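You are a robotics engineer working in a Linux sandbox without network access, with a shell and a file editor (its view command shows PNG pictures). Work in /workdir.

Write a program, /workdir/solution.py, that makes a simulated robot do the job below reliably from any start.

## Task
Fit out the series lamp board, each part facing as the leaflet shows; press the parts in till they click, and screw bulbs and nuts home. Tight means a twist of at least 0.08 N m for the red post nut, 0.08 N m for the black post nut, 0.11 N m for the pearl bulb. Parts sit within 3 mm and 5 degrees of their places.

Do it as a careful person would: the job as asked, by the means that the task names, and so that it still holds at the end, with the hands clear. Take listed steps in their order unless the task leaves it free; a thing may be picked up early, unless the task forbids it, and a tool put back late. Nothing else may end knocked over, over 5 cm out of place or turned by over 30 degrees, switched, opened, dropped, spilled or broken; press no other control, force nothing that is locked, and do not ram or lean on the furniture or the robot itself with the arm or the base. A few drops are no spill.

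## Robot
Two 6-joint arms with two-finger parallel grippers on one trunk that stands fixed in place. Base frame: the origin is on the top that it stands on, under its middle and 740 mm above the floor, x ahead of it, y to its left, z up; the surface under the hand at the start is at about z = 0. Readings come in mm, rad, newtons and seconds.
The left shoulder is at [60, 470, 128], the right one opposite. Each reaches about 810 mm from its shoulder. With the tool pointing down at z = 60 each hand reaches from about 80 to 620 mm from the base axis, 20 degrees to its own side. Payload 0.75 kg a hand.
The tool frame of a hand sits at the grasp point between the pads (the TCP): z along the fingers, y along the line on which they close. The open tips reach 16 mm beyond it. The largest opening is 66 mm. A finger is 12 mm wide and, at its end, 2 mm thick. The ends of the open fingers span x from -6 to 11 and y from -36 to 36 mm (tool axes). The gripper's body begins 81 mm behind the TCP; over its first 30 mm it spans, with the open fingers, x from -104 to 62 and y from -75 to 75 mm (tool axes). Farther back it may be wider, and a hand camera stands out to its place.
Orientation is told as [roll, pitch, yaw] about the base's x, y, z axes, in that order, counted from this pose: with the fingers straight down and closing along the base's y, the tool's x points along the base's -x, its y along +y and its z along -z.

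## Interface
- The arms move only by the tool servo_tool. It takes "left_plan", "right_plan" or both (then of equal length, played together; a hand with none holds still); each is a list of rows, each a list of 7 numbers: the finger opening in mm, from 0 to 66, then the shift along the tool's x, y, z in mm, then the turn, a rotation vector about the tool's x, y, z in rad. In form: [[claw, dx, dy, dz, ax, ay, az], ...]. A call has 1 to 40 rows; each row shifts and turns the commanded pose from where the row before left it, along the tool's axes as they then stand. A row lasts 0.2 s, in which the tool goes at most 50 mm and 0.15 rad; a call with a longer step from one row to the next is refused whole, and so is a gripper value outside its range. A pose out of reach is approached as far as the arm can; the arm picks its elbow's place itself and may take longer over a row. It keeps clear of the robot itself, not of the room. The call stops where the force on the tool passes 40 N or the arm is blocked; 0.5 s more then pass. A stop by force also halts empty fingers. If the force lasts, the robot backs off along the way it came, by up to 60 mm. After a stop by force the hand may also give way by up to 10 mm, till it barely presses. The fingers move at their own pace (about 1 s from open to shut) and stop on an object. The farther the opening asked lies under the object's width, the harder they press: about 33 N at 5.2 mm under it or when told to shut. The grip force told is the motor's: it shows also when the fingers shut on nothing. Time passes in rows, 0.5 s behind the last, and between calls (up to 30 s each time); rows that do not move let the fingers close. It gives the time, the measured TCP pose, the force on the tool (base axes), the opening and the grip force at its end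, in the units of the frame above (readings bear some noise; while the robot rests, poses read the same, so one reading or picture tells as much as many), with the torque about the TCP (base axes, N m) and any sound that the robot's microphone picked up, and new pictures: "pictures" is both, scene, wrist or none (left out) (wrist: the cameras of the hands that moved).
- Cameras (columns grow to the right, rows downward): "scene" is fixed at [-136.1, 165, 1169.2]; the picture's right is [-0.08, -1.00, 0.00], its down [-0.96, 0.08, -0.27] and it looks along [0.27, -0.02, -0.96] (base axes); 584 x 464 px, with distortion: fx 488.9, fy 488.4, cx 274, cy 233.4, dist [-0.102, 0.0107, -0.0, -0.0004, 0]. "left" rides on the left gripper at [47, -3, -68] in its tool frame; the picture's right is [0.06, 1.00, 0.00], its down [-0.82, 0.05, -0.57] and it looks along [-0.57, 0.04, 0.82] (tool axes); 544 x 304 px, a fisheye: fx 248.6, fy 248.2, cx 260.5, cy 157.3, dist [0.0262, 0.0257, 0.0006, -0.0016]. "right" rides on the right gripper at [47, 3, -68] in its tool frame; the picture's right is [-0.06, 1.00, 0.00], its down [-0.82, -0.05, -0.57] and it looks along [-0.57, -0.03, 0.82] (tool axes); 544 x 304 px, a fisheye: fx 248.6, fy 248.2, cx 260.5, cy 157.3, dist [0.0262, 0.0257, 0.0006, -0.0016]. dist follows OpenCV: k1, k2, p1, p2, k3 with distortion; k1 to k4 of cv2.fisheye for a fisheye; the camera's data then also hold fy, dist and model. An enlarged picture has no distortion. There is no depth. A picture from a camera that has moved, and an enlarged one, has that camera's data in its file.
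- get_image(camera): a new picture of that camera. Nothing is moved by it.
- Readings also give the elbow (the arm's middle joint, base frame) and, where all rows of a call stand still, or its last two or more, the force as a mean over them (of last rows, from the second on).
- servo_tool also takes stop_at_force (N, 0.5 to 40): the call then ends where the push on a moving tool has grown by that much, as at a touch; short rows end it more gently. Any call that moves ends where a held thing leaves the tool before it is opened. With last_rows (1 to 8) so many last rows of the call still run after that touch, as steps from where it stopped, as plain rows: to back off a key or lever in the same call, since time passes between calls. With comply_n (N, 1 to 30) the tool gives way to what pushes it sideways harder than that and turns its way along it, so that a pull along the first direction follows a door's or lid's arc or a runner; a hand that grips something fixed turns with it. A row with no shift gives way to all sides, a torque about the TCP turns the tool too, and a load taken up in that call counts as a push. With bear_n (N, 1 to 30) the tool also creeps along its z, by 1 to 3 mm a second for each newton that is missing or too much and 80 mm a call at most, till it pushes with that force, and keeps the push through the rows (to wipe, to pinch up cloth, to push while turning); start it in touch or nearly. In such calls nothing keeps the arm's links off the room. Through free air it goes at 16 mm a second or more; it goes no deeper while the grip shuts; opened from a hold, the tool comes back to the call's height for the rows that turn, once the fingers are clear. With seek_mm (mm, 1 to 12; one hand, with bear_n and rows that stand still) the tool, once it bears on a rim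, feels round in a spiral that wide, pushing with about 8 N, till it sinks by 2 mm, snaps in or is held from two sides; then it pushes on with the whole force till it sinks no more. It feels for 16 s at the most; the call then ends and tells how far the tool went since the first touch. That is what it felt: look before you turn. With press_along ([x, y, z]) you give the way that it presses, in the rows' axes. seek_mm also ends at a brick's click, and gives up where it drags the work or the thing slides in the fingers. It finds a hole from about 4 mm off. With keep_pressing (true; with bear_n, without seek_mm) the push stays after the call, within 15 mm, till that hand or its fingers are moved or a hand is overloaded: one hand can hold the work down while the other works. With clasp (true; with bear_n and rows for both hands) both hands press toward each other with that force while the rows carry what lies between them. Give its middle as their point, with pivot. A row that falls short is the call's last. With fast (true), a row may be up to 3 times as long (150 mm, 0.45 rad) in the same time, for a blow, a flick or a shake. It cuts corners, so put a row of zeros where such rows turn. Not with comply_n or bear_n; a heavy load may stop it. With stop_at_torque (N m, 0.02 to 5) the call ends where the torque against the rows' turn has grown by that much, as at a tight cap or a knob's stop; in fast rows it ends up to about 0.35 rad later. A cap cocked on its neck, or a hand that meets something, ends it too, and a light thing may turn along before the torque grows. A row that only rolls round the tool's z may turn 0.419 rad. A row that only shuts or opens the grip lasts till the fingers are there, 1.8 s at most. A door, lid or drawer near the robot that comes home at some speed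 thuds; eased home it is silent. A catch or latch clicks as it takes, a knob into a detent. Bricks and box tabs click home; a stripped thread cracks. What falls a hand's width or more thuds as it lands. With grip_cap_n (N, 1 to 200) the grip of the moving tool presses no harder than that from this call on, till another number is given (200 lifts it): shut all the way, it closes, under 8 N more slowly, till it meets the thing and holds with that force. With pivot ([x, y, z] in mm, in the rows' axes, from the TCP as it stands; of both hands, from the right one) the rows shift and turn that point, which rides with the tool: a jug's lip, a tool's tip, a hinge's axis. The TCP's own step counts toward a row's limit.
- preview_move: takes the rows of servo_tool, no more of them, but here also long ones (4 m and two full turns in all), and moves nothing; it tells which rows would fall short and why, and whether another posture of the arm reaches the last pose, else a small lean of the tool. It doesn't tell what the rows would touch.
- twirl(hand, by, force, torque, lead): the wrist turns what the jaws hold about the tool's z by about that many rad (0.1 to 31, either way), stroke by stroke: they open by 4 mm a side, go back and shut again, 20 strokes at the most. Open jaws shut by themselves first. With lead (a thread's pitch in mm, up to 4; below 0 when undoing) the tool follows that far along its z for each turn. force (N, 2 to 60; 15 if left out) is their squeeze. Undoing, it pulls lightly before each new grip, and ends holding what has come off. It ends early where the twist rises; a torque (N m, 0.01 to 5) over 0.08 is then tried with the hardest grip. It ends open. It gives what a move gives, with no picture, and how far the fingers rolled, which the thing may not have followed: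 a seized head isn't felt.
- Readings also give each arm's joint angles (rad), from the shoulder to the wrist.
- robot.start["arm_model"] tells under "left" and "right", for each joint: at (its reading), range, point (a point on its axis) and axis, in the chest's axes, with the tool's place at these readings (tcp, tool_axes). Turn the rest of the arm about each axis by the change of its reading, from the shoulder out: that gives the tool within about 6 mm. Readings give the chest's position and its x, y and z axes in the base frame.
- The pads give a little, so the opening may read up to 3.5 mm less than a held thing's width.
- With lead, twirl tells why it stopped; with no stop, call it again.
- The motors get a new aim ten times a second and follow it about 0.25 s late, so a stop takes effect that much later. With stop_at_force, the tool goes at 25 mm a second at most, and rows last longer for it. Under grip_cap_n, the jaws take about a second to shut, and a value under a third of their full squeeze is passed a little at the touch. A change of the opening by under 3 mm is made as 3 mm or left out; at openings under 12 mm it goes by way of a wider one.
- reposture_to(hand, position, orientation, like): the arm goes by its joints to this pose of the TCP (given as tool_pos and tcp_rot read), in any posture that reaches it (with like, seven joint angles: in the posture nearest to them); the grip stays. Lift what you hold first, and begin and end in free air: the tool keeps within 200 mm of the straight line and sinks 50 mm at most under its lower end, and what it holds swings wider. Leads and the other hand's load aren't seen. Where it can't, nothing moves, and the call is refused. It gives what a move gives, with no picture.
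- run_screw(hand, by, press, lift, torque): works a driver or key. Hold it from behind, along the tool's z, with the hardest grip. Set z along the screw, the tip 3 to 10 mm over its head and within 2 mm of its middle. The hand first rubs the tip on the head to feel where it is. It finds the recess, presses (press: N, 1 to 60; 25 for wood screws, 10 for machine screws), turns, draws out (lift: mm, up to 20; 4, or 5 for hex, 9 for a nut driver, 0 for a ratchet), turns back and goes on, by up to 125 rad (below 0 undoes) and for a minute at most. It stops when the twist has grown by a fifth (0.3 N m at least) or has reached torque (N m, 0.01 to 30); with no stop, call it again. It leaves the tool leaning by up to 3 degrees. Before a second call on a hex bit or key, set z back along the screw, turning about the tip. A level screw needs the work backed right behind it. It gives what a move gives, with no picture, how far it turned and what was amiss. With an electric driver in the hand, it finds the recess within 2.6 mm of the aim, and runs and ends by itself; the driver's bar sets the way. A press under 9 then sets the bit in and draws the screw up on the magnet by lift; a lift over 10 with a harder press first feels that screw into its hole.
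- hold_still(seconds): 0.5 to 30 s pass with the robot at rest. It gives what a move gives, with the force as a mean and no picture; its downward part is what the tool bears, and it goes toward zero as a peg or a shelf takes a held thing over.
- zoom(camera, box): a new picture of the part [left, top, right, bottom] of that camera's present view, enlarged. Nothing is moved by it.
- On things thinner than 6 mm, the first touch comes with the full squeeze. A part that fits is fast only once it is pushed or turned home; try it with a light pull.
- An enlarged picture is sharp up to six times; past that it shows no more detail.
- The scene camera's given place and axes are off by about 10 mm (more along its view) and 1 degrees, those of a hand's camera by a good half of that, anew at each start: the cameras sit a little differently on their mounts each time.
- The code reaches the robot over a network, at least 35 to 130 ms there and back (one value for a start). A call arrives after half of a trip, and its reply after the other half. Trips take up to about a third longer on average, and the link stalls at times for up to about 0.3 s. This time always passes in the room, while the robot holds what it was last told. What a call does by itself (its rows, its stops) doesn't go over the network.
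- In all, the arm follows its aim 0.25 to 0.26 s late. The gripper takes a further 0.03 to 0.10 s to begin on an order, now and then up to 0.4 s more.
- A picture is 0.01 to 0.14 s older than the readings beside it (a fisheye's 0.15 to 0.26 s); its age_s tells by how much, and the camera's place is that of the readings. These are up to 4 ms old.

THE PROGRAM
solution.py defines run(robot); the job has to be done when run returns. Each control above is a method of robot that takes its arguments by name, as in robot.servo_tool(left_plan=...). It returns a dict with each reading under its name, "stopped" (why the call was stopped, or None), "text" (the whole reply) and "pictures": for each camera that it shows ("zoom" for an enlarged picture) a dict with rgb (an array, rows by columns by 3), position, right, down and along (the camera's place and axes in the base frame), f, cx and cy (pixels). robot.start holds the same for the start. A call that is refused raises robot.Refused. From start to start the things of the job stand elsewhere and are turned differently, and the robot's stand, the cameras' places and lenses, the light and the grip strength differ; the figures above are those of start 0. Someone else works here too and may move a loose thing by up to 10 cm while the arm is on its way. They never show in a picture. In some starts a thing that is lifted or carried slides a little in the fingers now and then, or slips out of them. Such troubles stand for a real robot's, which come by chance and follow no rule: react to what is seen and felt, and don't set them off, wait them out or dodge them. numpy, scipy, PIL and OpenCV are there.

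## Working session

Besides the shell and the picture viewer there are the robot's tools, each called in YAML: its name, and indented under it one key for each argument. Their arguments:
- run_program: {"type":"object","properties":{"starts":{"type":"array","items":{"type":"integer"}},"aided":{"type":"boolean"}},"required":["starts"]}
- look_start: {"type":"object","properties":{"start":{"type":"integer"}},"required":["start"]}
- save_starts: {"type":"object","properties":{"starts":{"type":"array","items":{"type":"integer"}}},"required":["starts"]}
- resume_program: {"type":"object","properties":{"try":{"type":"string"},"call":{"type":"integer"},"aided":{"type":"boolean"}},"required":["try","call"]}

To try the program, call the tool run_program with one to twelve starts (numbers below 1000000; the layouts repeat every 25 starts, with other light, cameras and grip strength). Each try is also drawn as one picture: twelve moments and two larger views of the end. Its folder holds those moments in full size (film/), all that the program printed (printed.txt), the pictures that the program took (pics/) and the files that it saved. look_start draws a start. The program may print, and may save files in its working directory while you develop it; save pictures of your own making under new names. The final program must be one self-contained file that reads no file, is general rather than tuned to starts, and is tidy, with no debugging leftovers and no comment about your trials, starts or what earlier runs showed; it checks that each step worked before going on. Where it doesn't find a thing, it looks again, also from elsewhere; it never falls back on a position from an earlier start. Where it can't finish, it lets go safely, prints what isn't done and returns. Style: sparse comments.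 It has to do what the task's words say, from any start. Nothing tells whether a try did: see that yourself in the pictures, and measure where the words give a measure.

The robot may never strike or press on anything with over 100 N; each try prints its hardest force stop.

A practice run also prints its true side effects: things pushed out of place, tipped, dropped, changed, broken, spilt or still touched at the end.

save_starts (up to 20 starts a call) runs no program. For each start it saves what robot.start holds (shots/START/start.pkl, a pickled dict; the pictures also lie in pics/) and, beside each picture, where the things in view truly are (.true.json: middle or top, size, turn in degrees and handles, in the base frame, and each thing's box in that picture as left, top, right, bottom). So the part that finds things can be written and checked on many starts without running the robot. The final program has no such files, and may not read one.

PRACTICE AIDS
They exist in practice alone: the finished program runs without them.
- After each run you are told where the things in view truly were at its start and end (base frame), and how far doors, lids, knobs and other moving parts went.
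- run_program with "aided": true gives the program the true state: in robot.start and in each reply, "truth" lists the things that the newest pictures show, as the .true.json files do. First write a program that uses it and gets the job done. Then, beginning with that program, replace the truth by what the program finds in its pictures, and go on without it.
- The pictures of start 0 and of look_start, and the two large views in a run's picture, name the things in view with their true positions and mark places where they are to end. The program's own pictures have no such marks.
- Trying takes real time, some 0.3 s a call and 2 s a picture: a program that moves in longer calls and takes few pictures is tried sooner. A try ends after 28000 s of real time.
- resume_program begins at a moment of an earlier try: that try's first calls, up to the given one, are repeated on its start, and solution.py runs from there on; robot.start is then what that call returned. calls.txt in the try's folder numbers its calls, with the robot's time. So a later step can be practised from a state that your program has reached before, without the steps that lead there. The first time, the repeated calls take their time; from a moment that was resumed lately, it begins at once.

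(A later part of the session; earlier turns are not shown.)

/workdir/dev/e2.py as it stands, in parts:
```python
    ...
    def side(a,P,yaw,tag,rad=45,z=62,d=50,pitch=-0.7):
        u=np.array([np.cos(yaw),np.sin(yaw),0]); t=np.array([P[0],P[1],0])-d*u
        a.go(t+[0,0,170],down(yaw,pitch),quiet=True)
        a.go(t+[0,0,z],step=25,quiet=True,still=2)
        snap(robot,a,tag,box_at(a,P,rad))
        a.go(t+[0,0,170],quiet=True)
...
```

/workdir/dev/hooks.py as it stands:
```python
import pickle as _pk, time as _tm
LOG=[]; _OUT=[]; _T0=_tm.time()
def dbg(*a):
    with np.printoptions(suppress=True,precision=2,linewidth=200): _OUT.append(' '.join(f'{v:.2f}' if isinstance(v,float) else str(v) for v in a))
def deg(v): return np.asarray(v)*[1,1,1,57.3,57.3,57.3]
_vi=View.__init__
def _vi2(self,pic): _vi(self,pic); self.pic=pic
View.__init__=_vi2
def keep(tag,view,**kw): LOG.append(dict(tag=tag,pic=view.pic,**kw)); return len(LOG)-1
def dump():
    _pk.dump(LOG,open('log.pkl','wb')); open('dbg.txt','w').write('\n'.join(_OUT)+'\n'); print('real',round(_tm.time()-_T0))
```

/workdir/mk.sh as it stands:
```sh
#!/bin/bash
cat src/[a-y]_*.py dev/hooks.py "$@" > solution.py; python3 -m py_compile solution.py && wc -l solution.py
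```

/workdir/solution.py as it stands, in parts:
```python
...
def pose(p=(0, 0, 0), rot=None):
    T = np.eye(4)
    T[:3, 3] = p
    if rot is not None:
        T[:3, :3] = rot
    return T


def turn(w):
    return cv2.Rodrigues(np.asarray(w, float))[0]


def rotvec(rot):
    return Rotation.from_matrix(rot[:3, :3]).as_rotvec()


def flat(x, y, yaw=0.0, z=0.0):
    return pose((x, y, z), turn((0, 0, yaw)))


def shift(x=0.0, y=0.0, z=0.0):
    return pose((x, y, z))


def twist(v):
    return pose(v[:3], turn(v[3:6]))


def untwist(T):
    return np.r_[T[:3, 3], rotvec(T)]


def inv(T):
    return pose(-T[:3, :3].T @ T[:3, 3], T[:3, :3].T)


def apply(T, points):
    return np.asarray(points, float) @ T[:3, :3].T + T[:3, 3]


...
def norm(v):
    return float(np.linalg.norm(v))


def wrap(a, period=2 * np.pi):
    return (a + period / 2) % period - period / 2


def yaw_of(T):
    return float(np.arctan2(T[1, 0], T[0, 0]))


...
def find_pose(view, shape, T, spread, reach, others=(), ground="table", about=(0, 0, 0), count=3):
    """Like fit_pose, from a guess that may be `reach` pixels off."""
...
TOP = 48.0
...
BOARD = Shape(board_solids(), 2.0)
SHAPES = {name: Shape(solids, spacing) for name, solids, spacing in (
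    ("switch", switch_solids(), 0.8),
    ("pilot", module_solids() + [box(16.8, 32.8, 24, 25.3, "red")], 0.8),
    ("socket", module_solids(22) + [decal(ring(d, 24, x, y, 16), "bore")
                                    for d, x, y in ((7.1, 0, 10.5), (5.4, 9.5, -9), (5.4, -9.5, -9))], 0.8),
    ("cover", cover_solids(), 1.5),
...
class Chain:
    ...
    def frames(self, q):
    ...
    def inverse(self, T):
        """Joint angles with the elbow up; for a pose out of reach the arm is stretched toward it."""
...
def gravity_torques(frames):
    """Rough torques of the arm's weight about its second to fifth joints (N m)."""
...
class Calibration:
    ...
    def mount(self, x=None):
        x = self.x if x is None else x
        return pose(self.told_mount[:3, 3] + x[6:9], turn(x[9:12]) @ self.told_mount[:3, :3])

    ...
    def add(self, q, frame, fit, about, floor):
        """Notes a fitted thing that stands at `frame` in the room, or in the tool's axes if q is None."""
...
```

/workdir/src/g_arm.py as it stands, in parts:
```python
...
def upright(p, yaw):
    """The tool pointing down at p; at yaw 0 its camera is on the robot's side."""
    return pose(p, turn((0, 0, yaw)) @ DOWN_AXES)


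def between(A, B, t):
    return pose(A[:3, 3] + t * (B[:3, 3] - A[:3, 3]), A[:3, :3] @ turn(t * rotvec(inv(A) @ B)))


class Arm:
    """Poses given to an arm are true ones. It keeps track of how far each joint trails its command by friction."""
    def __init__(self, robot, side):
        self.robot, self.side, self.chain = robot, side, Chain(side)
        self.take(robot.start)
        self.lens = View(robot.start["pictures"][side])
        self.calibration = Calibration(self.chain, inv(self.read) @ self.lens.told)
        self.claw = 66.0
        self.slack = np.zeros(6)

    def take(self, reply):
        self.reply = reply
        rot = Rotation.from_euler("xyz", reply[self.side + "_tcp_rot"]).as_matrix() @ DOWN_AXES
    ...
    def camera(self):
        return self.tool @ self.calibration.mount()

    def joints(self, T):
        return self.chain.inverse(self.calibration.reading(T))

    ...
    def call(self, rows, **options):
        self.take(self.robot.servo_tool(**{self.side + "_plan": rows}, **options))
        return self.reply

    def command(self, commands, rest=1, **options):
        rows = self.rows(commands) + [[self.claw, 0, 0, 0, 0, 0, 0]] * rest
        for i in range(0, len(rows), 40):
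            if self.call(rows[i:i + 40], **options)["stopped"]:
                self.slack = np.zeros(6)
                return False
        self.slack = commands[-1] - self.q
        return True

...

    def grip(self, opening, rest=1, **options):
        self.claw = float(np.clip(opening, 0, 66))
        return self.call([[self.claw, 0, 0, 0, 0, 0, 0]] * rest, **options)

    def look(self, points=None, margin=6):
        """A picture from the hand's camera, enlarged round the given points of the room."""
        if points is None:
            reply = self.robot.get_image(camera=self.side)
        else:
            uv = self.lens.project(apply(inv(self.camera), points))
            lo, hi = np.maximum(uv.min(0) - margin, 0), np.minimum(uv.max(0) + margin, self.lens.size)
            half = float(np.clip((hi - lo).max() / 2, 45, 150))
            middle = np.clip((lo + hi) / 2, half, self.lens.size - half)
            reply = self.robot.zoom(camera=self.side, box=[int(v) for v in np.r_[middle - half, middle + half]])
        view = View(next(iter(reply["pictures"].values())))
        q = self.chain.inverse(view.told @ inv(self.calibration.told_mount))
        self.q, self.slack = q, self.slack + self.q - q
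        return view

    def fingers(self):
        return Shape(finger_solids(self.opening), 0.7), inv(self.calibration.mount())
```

```bash
cd /workdir
python3 - <<'E'
s=open('/workdir/src/g_arm.py').read()
a=s.index('    def command(self'); b=s.index('    def grip(self')
s=s[:a]+'''    def sag(self, q):
        return np.array([0, self.droop * gravity_torques(self.chain.frames(q))[0], 0, 0, 0, 0])

    def follow(self, way, rest=1, takeup=1.0, **options):
        """Goes through the joint angles in `way`, taking up each joint's slack where it turns round."""
        start, at, slack, commands = self.q, self.q, self.slack, []
        for q in way:
            lead = np.clip((q - at) / 0.002, -1, 1)
            slack = slack + takeup * np.abs(lead) * (np.sign(lead) * self.band(q) - slack)
            commands.append(q + slack - self.sag(q) + self.sag(start))
            at = q
        rows = self.rows(commands) + [[self.claw, 0, 0, 0, 0, 0, 0]] * rest
        for i in range(0, len(rows), 40):
            if self.call(rows[i:i + 40], **options)["stopped"]:
                self.slack = np.zeros(6)
                return False
        moving = np.abs(self.q - start) > 0.008
        band = self.band(self.q)
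        change = gravity_torques(self.chain.frames(at))[0] - gravity_torques(self.chain.frames(start))[0]
        dbg("      follow", self.side[0], len(rows), round(change, 1), (self.q - at) * 1000, (self.tool - self.calibration.tool(at))[:3, 3])
        self.slack = np.where(moving, slack, np.clip(slack + at - self.q, -band, band))
        return True

    def line(self, T, step=30.0):
        start = self.tool
        d = untwist(inv(start) @ T)
        n = int(max(norm(d[:3]) / step, norm(d[3:]) / 0.12)) + 1
        return [self.joints(between(start, T, (i + 1) / n)) for i in range(n)]

    def move(self, T, step=30.0, **options):
        return self.follow(self.line(T, step), **options)

    def sweep(self, T):
        """The way across to T, with the last joint turning within its range."""
        start, goal = self.tool, self.joints(T)
        d = T[:3, 3] - start[:3, 3]
        spin = self.chain.sign * (goal[0] - goal[5] - self.q[0] + self.q[5])
        spin += wrap(yaw_of(T) - yaw_of(start) - spin)
        lean = rotvec(inv(start) @ flat(0, 0, -spin) @ T)
        n = int(max(norm(d) / 42, abs(spin) / 0.125)) + 2
        steps = np.cumsum(np.r_[0.5, np.ones(n - 2), 0.5]) / (n - 1)
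        return [self.joints(pose(start[:3, 3] + t * d, turn((0, 0, t * spin)) @ start[:3, :3] @ turn(t * lean)))
                for t in steps]

    def settle(self, T, tolerance=0.6, height=1.0, tries=4, point=(0, 0, 0)):
        """Nudges the tool till its `point` is where it would be with the tool at T."""
        for k in range(tries + 1):
            tool = self.tool
            miss = apply(T, point) - apply(tool, point)
            askew = norm(rotvec(inv(T) @ tool)) > 0.008
            if k == tries or (norm(miss[:2]) < tolerance and abs(miss[2]) < height and not askew):
                return miss
            self.follow([self.joints(T if askew else shift(*miss) @ tool)], takeup=0.6)

'''+s[b:]
s=s.replace("        self.slack = np.zeros(6)\n\n    def take","        self.slack = np.zeros(6)\n        self.droop = 0.003\n\n    def take")
s=s.replace("""        q = self.chain.inverse(view.told @ inv(self.calibration.told_mount))
        self.q, self.slack = q, self.slack + self.q - q
""","""        self.q = self.chain.inverse(view.told @ inv(self.calibration.told_mount))
""")
open('/workdir/src/g_arm.py','w').write(s)
E
cat > dev/common.py <<'E'
def calib(a,B):
    v=a.look(apply(a.tool,[[0,-45,0],[0,45,0]])); sh,T=a.fingers()
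    f=find_pose(v,sh,T,np.array([4,4,4,.005,.005,.005]),50,about=(3,0,16)); dbg('fingers',f.score,deg(untwist(inv(T)@f.T)))
    a.calibration.add(None,np.eye(4),f,(3,0,16),[.3,.15,.3,.01,.005,.005])
    s=a.chain.sign; y=B[1,3]
    for k,(p,yaw) in enumerate([((270,y-s*90,170),0),((330,y-s*40,130),-s*1.0),((200,y-s*40,120),s*2.2)]):
        a.follow(a.sweep(upright(p,yaw)),rest=2)
        v=a.look(); about=apply(inv(B)@a.tool,[0,0,0])*[1,1,0]+[0,0,TOP]; T=inv(a.camera)@B
        f=find_pose(v,BOARD,T,np.array([20,20,15,.05,.05,.05]),50,[a.fingers()],about=about)
        dbg('board',f.score,deg(untwist(inv(pose(about))@inv(T)@f.T@pose(about))))
        a.calibration.add(a.q,B,f,about,[.25,.25,.25,.0015,.0015,.0015])
SPEC=dict(switch=(40,14.5,28,37,11),pilot=(40,14.5,26,37,11),socket=(40,14.5,24,37,11),cover=(58,2.5,9,48,12),voltmeter=(50.4,14,26,37,11),ammeter=(48,14,26,37,11),
 fuse=(35.4,17,29,50,10),knob=(26,3,18,48,10),bulb=(45,45,75,56,20)); SPEC['red nut']=SPEC['black nut']=(16.6,4,17,53,12)
def corners(kind,P,grow=8):
    p=SHAPES[kind].points; lo,hi=p.min(0)-[grow,grow,0],p.max(0)+[grow,grow,0]
    return apply(P,[[x,y,z] for x in(lo[0],hi[0]) for y in(lo[1],hi[1]) for z in(lo[2],hi[2])])
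def seepart(a,kind,P,reach_mm,spread,tag,ground='table',others=()):
    v=a.look(corners(kind,P,reach_mm)); cam=a.camera; T=inv(cam)@P; about=(0,0,SPEC[kind][2]*.7)
    f=find_pose(v,SHAPES[kind],T,np.array(spread),reach_mm*v.f[0]/norm(T[:3,3]),[a.fingers()]+[(s,inv(cam)@t) for s,t in others],ground,about)
    n=keep(tag,v,kind=kind,T=f.T,T0=T,cam=cam,op=a.opening,mount=a.calibration.mount()); dbg(' ',tag,n,kind,f.score,deg(untwist(inv(P)@cam@f.T)))
    return cam@f.T
def pick(a,kind,P,turnby):
    w,tip,h,_,_=SPEC[kind]; G=upright((0,0,tip+16),turnby); a.claw=min(66,w+18)
    T=P@G; a.follow(a.sweep(shift(z=150-T[2,3])@T)); a.move(shift(z=h-tip+30)@T,rest=2)
    P=seepart(a,kind,P,8,[5,5,2,.005,.005,.1],'far'); P=flat(*P[:2,3],yaw_of(P),P[2,3])
    a.move(shift(z=h-tip+3 if kind!='bulb' else 15)@P@G,step=15,rest=2)
    P=seepart(a,kind,P,4,[2,2,1,.005,.005,.05],'near'); P=flat(*P[:2,3],yaw_of(P),P[2,3])
    a.move(shift(z=2)@P@G,step=8); dbg('  settle',a.settle(P@G,0.8,0.8))
    r=a.grip(0); H=inv(a.tool)@P; dbg('  grip',a.opening,r[a.side+'_grasp_force'])
    a.move(shift(z=40)@a.tool,step=15,rest=2)
    H=inv(a.tool)@seepart(a,kind,a.tool@H,4,[2,2,2,.03,.03,.03],'held') if 0 else H
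    Q=seepart(a,kind,a.tool@H,4,[2,2,2,.03,.03,.03],'held'); H=inv(a.tool)@Q
    dbg('  H',deg(untwist(H@G)),a.opening)
    a.move(shift(z=160-a.tool[2,3])@a.tool)
    return H
def seeboard(a,B,at,held,fitted):
    v=a.look(apply(pose(at),[[x,y,0] for x in(-55,55) for y in(-55,55)])); cam=a.camera; T=inv(cam)@B; about=apply(inv(B),at)
    oth=[a.fingers()]+[(SHAPES[k],T@S) for k,S in fitted]+([(SHAPES[held[0]],inv(a.calibration.mount())@held[1])] if held else [])
    f=find_pose(v,BOARD,T,np.array([2,2,2,.006,.006,.01]),20,oth,about=about)
    n=keep('board',v,T=f.T,cam=cam); dbg('  board',n,f.score,f.count,deg(untwist(inv(pose(about))@inv(T)@f.T@pose(about))))
    if f.score>0.4: a.calibration.add(a.q,B,f,about,[.25,.25,.25,.0015,.0015,.0015])
    return a.camera@f.T
def said(r): return ' | '.join(l for l in r['text'].split('\n') if not l.startswith(('left_','right_','chest')))
E
cat > dev/e7.py <<'E'
def run(robot):
    try:
        r=np.radians; B=flat(271,71,-np.pi/2); L,R=A=[Arm(robot,'left'),Arm(robot,'right')]
        for a in A:
            s=a.chain.sign; a.move(upright((270,-s*200,220),0)); calib(a,B); a.follow(a.sweep(upright((270,-s*330,180),0)))
        fitted=[]
        for a,b,kind,P,turnby,slot in ((L,R,'switch',flat(363,322,r(-17)),0,(-107,-62)),(L,R,'fuse',flat(143,339,r(130)),-np.pi/2,(-135,4)),(R,L,'ammeter',flat(183,-248,r(-120)),np.pi/2,(138,63)),(R,L,'knob',flat(269,-243,r(79)),-0.3,(20,4))):
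            dbg(kind,a.reply['clock']); s=a.chain.sign
            H=pick(a,kind,P,turnby)
            a.follow(a.sweep(upright((270,50-s*40,250),0.5)))
            b.follow(b.sweep(upright((270,50+s*130,235),-s*np.pi/2)@twist([0,0,0,0,-.95,0])),rest=2)
            keep('side',b.look(corners(kind,a.tool@H,6)),kind=kind,T=inv(b.camera)@a.tool@H)
            b.follow(b.sweep(upright((270,s*330,180),0)))
            S=flat(*slot,0,SPEC[kind][3]); depth=SPEC[kind][4]; at=apply(B@S,[0,0,depth])
            a.follow(a.sweep(shift(z=depth+70)@B@S@inv(H))); a.move(shift(z=depth+15)@B@S@inv(H),step=20,rest=2)
            Bl=seeboard(a,B,at,(kind,H),fitted)
            Q=seepart(a,kind,a.tool@H,3,[1,1,1,.02,.02,.02],'held','wood',[(BOARD,Bl)]); H=inv(a.tool)@Q
            T=shift(z=depth+2.5)@Bl@S@inv(H); a.move(T,step=6); dbg('  settle',a.settle(T,0.5,1.0,point=H[:3,3]))
            def off(): return deg(untwist(inv(Bl@S)@a.tool@H))
            rep=a.call([[0,0,0,0,0,0,0]]*10,bear_n=8); dbg('  bear',off(),a.force,said(rep))
            if off()[2]>depth-2.5:
                rep=a.call([[0,0,0,0,0,0,0]]*2,bear_n=20,seek_mm=3); dbg('  seek',off(),a.force,said(rep))
            rep=a.call([[0,0,0,0,0,0,0]]*10,bear_n=26); dbg('  bear',off(),a.force,said(rep))
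            Bl=seeboard(a,B,at,(kind,H),fitted)
            Q=seepart(a,kind,a.tool@H,3,[1,1,2,.03,.03,.03],'in','wood',[(BOARD,Bl)]); dbg('  in',deg(untwist(inv(Bl@S)@Q)))
            rep=a.grip(SPEC[kind][0]+12); dbg('  open',off(),a.force); a.slack[:]=0
            a.move(shift(z=35)@a.tool,step=12,rest=2)
            Bl=seeboard(a,B,at,None,fitted+[(kind,S)])
            Q=seepart(a,kind,Bl@S,3,[1,1,2,.03,.03,.03],'done','wood',[(BOARD,Bl)]); fitted.append((kind,S))
            a.move(shift(z=170-a.tool[2,3])@a.tool); a.follow(a.sweep(upright((270,-s*330,180),0)))
    finally: dump()
E
./mk.sh dev/common.py dev/e7.py
```

```text
799 solution.py
```

run_program:
  starts: [3]

```text
start 3: the program ran to its end; ended at 263 s after 160 calls; force stops 0; side effects: none; picture: runs/010_start3/film.png
truly, at the start (base frame, mm): series lamp board middle [271.0, 71.0, 38.0], turned -90.0 degrees; switch module middle [333.0, 572.0, 14.0], turned 132.0 degrees; switch module middle [363.0, 322.0, 14.0], turned -17.0 degrees; switch module middle [118.0, 73.0, 14.0], turned -119.0 degrees; pilot lamp module middle [249.0, 500.0, 13.0], turned 6.0 degrees; three-pin module middle [288.0, 365.0, 12.0], turned -55.0 degrees; cover plate middle [431.0, 474.0, 5.0], turned 8.0 degrees; round voltmeter middle [81.0, -292.0, 13.0], turned 9.0 degrees; square ammeter middle [183.0, -248.0, 13.0], turned -120.0 degrees; fuse carrier middle [17.0, 245.0, 15.0], turned 122.0 degrees; fuse carrier middle [143.0, 339.0, 15.0], turned 130.0 degrees; pointer knob middle [269.0, -243.0, 9.0], turned 79.0 degrees; red post nut middle [416.0, -1.0, 9.0], turned 154.0 degrees; black post nut middle [107.0, -29.0, 9.0], turned -150.0 degrees; pearl bulb middle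 [429.0, 73.0, 38.0], turned -121.0 degrees; pearl bulb middle [202.0, -152.0, 38.0], turned -105.0 degrees
truly, at the end (base frame, mm): series lamp board middle [271.0, 71.0, 38.0], turned -90.0 degrees; switch module middle [333.0, 572.0, 14.0], turned 132.0 degrees; switch module middle [210.0, 179.0, 51.0], turned -90.0 degrees; switch module middle [118.0, 73.0, 14.0], turned -119.0 degrees; three-pin module middle [288.0, 365.0, 12.0], turned -55.0 degrees; cover plate middle [431.0, 474.0, 5.0], turned 8.0 degrees; round voltmeter middle [81.0, -292.0, 13.0], turned 9.0 degrees; square ammeter middle [333.0, -67.0, 49.0], turned -90.0 degrees; fuse carrier middle [17.0, 245.0, 15.0], turned 122.0 degrees; fuse carrier middle [143.0, 339.0, 15.0], turned 130.0 degrees; pointer knob middle [279.0, 53.0, 62.0], turned -94.0 degrees; red post nut middle [416.0, -1.0, 9.0], turned 154.0 degrees; black post nut middle [107.0, -29.0, 9.0], turned -150.0 degrees; pearl bulb middle [429.0, 73.0, 38.0], turned -121.0 degrees; pearl bulb middle [202.0, -152.0, 38.0], turned -105.0 degrees; pearl bulb middle [156.0, -337.0, 38.0], turned 171.0 degrees
real 323
```

```bash
cd /workdir && grep -v follow runs/010*/dbg.txt | cut -c1-330
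```

```text
fingers 0.90 [ 1.47 -3.03 -2.43  0.16  0.2   0.3 ]
board 0.83 [-1.24  1.76 -1.26  0.01  0.51  2.11]
board 0.80 [-0.65 -0.49  0.62  0.08 -0.08  0.05]
board 0.81 [-1.5  -1.28 -0.19  0.13  0.27 -0.01]
fingers 0.82 [ 2.25  2.18 -5.34 -0.08  0.03 -0.06]
board 0.70 [10.15  7.96 -3.8   1.7  -3.11  1.46]
board 0.73 [ 3.34 -2.06 -6.29 -0.47 -0.85 -0.08]
board 0.66 [-2.03  0.77  1.26  0.54 -0.15 -0.1 ]
switch 18.70
  far 0 switch 0.78 [ 0.37 -1.51  0.96 -0.21 -0.14  0.68]
  near 1 switch 0.80 [ 0.22  0.11 -0.12 -0.31 -0.15  0.04]
  settle [0.02 1.05 1.29]
  grip 38.80 33.00
  held 2 switch 0.68 [ 0.37 -0.96 -0.12 -0.52  0.09 -0.36]
  H [ 0.07  0.34 -0.79  0.4  -0.01  0.17] 38.80
  board 4 0.83 417 [ 0.5   0.53 -0.25  0.39 -0.04  0.02]
  held 5 switch 0.66 [-0.05 -0.05 -0.12 -0.11  0.13 -0.08]
  settle [-0.41  0.17  0.98]
  bear [-0.27  0.92  5.52  0.48 -0.31 -0.  ] [-1.1  2.7 12.3] clock: 78.8 | left joints allow a turn about the tool's z of: [2.618, -3.316]
  bear [ 0.22  1.42 -0.26  0.74 -0.82  0.01] [-0.4  5.3 28.3] clock: 81.4 | left joints allow a turn about the tool's z of: [2.618, -3.316] | heard: snap
  board 6 0.66 676 [ 0.05  0.75  0.03  0.13 -0.07  0.05]
  in 7 switch 0.71 [-0.37 -0.37  0.38 -1.2   0.96 -0.19]
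  in [ 0.18  0.17 -0.09 -0.22  0.23 -0.16]
  open [ 0.57  6.53  0.3   1.69 -1.01 -0.03] [ 2.3  7.8 21.2]
  board 8 0.80 539 [ 0.11  0.07  0.22  0.17 -0.09 -0.02]
  done 9 switch 0.77 [ 0.27  0.1   0.41 -0.42 -0.66  0.62]
fuse 90.10
  far 10 fuse 0.80 [ 0.56  2.21 -0.85 -0.6  -0.05  0.26]
  near 11 fuse 0.73 [ 0.22 -0.13 -0.94 -0.57 -0.05 -0.01]
  settle [ -0.78  -0.04 -38.94]
  grip 0.00 25.60
  held 12 fuse 0.20 [ 4.2   2.48 -1.92 -1.43 -1.49  0.66]
  H [ 3.86  3.73 40.81 -1.78 -1.36 -0.85] 0.00
  board 14 0.72 457 [-0.12 -1.19 -0.61  0.04 -0.07  0.01]
  held 15 fuse 0.17 [-1.51  2.39 -0.59  3.82  0.65 -0.11]
  settle [0.02 0.33 1.  ]
  bear [ -0.12   0.03 -10.94   0.9   -1.19  -0.38] [ 0.8 -1.5  5. ] clock: 133.7 | left joints allow a turn about the tool's z of: [0.698, -5.236]
  bear [  0.45   0.66 -48.5    1.47  -1.85  -0.14] [-3.   6.4 34.7] clock: 136.3 | left joints allow a turn about the tool's z of: [0.698, -5.236]
  board 16 0.49 536 [ 0.04 -0.   -0.34 -0.1  -0.02  0.07]
  in 17 fuse 0.00 [ 0. -0.  0.  0.  0.  0.]
  in [  0.42  -0.07 -48.26   1.69  -1.99  -0.25]
  open [ 14.53   1.61 -46.75   2.55  -3.91  -0.57] [-1.4 -7.  20.3]
  board 18 0.77 458 [-0.19 -0.16 -0.05 -0.09 -0.12  0.02]
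  done 19 fuse 0.30 [-2.73 -0.67 -0.87 -1.34 -0.12  0.06]
ammeter 116.20
  far 20 ammeter 0.34 [ 3.7   3.32 -2.05 -0.39 -0.11 -0.23]
  near 21 ammeter 0.34 [-0.21  0.11  1.59 -0.2  -0.23 -0.11]
  settle [-0.08 -0.54 -0.36]
  grip 46.90 32.50
  held 22 ammeter 0.39 [-2.73 -0.3   0.71  0.44 -0.96  0.03]
  H [ 0.03  2.85 -0.91  0.84 -0.63  0.32] 46.90
  board 24 0.52 100 [ 0.2   0.03 -0.02  0.02  0.13 -0.08]
  held 25 ammeter 0.35 [-0.14 -0.43  0.23 -0.1   0.07  0.03]
  settle [ 1.66 -1.93  0.5 ]
  bear [-1.95 -1.47 10.09  0.16  1.34  0.09] [-0.9 11.  11.6] clock: 184.7 | right joints allow a turn about the tool's z of: [2.094, -3.84]
  seek [-2.65 -1.4   7.26  1.86  3.24  0.08] [-3.1 -5.6 -3.8] clock: 192.2 | right joints allow a turn about the tool's z of: [2.094, -3.84] | the right tool went since the first touch: [-0.6, 0.0, -2.3] | heard: snap | stopped in row 2 (right hand): it sank and bears again, or is held from two sides; the commanded pose is now t
  bear [-2.89 -0.43  6.07  2.53  4.04 -0.06] [-6.1 -9.9 29.1] clock: 194.8 | right joints allow a turn about the tool's z of: [2.094, -3.84]
  board 26 0.44 60 [ 0.26  0.17 -0.25 -0.08  0.03  0.08]
  in 27 ammeter 0.33 [ 1.78 -0.66 -0.15 -2.28 -3.23  0.12]
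  in [-1.74 -1.55  5.95  0.24  0.83 -0.08]
  open [-8.37  0.68  3.41  2.98  5.1  -0.27] [-5.5 -5.7 17.4]
  board 28 0.43 115 [ 0.18 -0.27  0.06  0.35  0.16 -0.02]
  done 29 ammeter 0.55 [-0.1   0.05 -1.05 -2.02  0.35  0.09]
knob 202.40
  far 30 knob 0.53 [-2.22  0.19 -8.19  0.48  0.72 -1.69]
  near 31 knob 0.48 [-0.28 -0.88  1.73  0.46  0.89 -0.12]
  settle [ 0.11 -0.06 -0.04]
  grip 23.20 32.80
  held 32 knob 0.74 [0.27 1.32 0.63 0.98 1.11 1.04]
  H [-0.48 -0.01 -1.68 -0.54  1.54 -1.18] 23.20
  board 34 0.73 449 [-2.05  1.18  5.44  0.26  0.14  0.02]
  held 35 knob 0.72 [ 0.33  0.03  0.13 -0.37  0.3   0.45]
  settle [-0.24  0.2  -0.53]
  bear [ 0.2   0.25 13.12  0.03 -0.19  0.21] [ 7.3 17.3  2.2] clock: 240.1 | right hand out of reach, approached as far as the arm can: row 1 (row 1: joint 6 at its end (1 is at the shoulder); short by 0.0 mm and 0.0 rad) | right joints allow a turn about the tool's z of: [0.0, -6.109]
  seek [-0.51  0.25 16.05  0.02  0.12  0.32] [ 2.9  7.8 -1.4] clock: 252.7 | right hand out of reach, approached as far as the arm can: row 1, 2 (row 1: joint 6 at its end (1 is at the shoulder); short by 0.0 mm and 0.0 rad) | right joints allow a turn about the tool's z of: [0.0, -6.109]
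  bear [-0.61  0.24 16.15  0.05  0.22  0.25] [ 2.6  7.6 -0.3] clock: 253.5 | right hand out of reach, approached as far as the arm can: row 1 (row 1: joint 6 at its end (1 is at the shoulder); short by 0.0 mm and 0.0 rad) | right joints allow a turn about the tool's z of: [0.0, -6.109]
  board 36 0.65 514 [-0.69  0.06  2.55  0.18 -0.15  0.  ]
  in 37 knob 0.70 [ 0.08  0.07  0.04 -0.11  0.11  0.09]
  in [-1.2  -0.16 15.84  0.13  0.4   0.31]
  open [-1.18  0.49 16.43  0.08  0.35  0.24] [-3.  -6.3 -3.4]
  board 38 0.68 636 [-1.6   0.61  1.91  0.06 -0.08  0.15]
  done 39 knob 0.28 [ 1.32  0.76 -5.12  2.35 -5.44  1.42]
```

```bash
cd /workdir && ls && wc -l src/*.py dev/*.py && cat mk.sh
```

```text
__pycache__
dev
mk.sh
pics
runs
shots
solution.py
src
start0
truthlist.py
   73 src/a_head.py
   96 src/b_shapes.py
  215 src/c_view.py
   82 src/d_models.py
   43 src/e_kin.py
   66 src/f_calib.py
  139 src/g_arm.py
   37 dev/base0.py
   43 dev/common.py
  103 dev/dims.py
   28 dev/e1.py
   40 dev/e2.py
   34 dev/e3.py
   17 dev/e4.py
   31 dev/e5.py
   20 dev/e6.py
   31 dev/e7.py
    5 dev/env.py
   11 dev/hooks.py
   12 dev/mont.py
   18 dev/rect0.py
   11 dev/t1.py
   11 dev/t10.py
   16 dev/t2.py
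    7 dev/t3.py
   17 dev/t4.py
   29 dev/t5.py
   11 dev/t6.py
   27 dev/t7.py
   16 dev/t8.py
   15 dev/t9.py
 1304 total
#!/bin/bash
cat src/[a-y]_*.py dev/hooks.py "$@" > solution.py; python3 -m py_compile solution.py && wc -l solution.py
```

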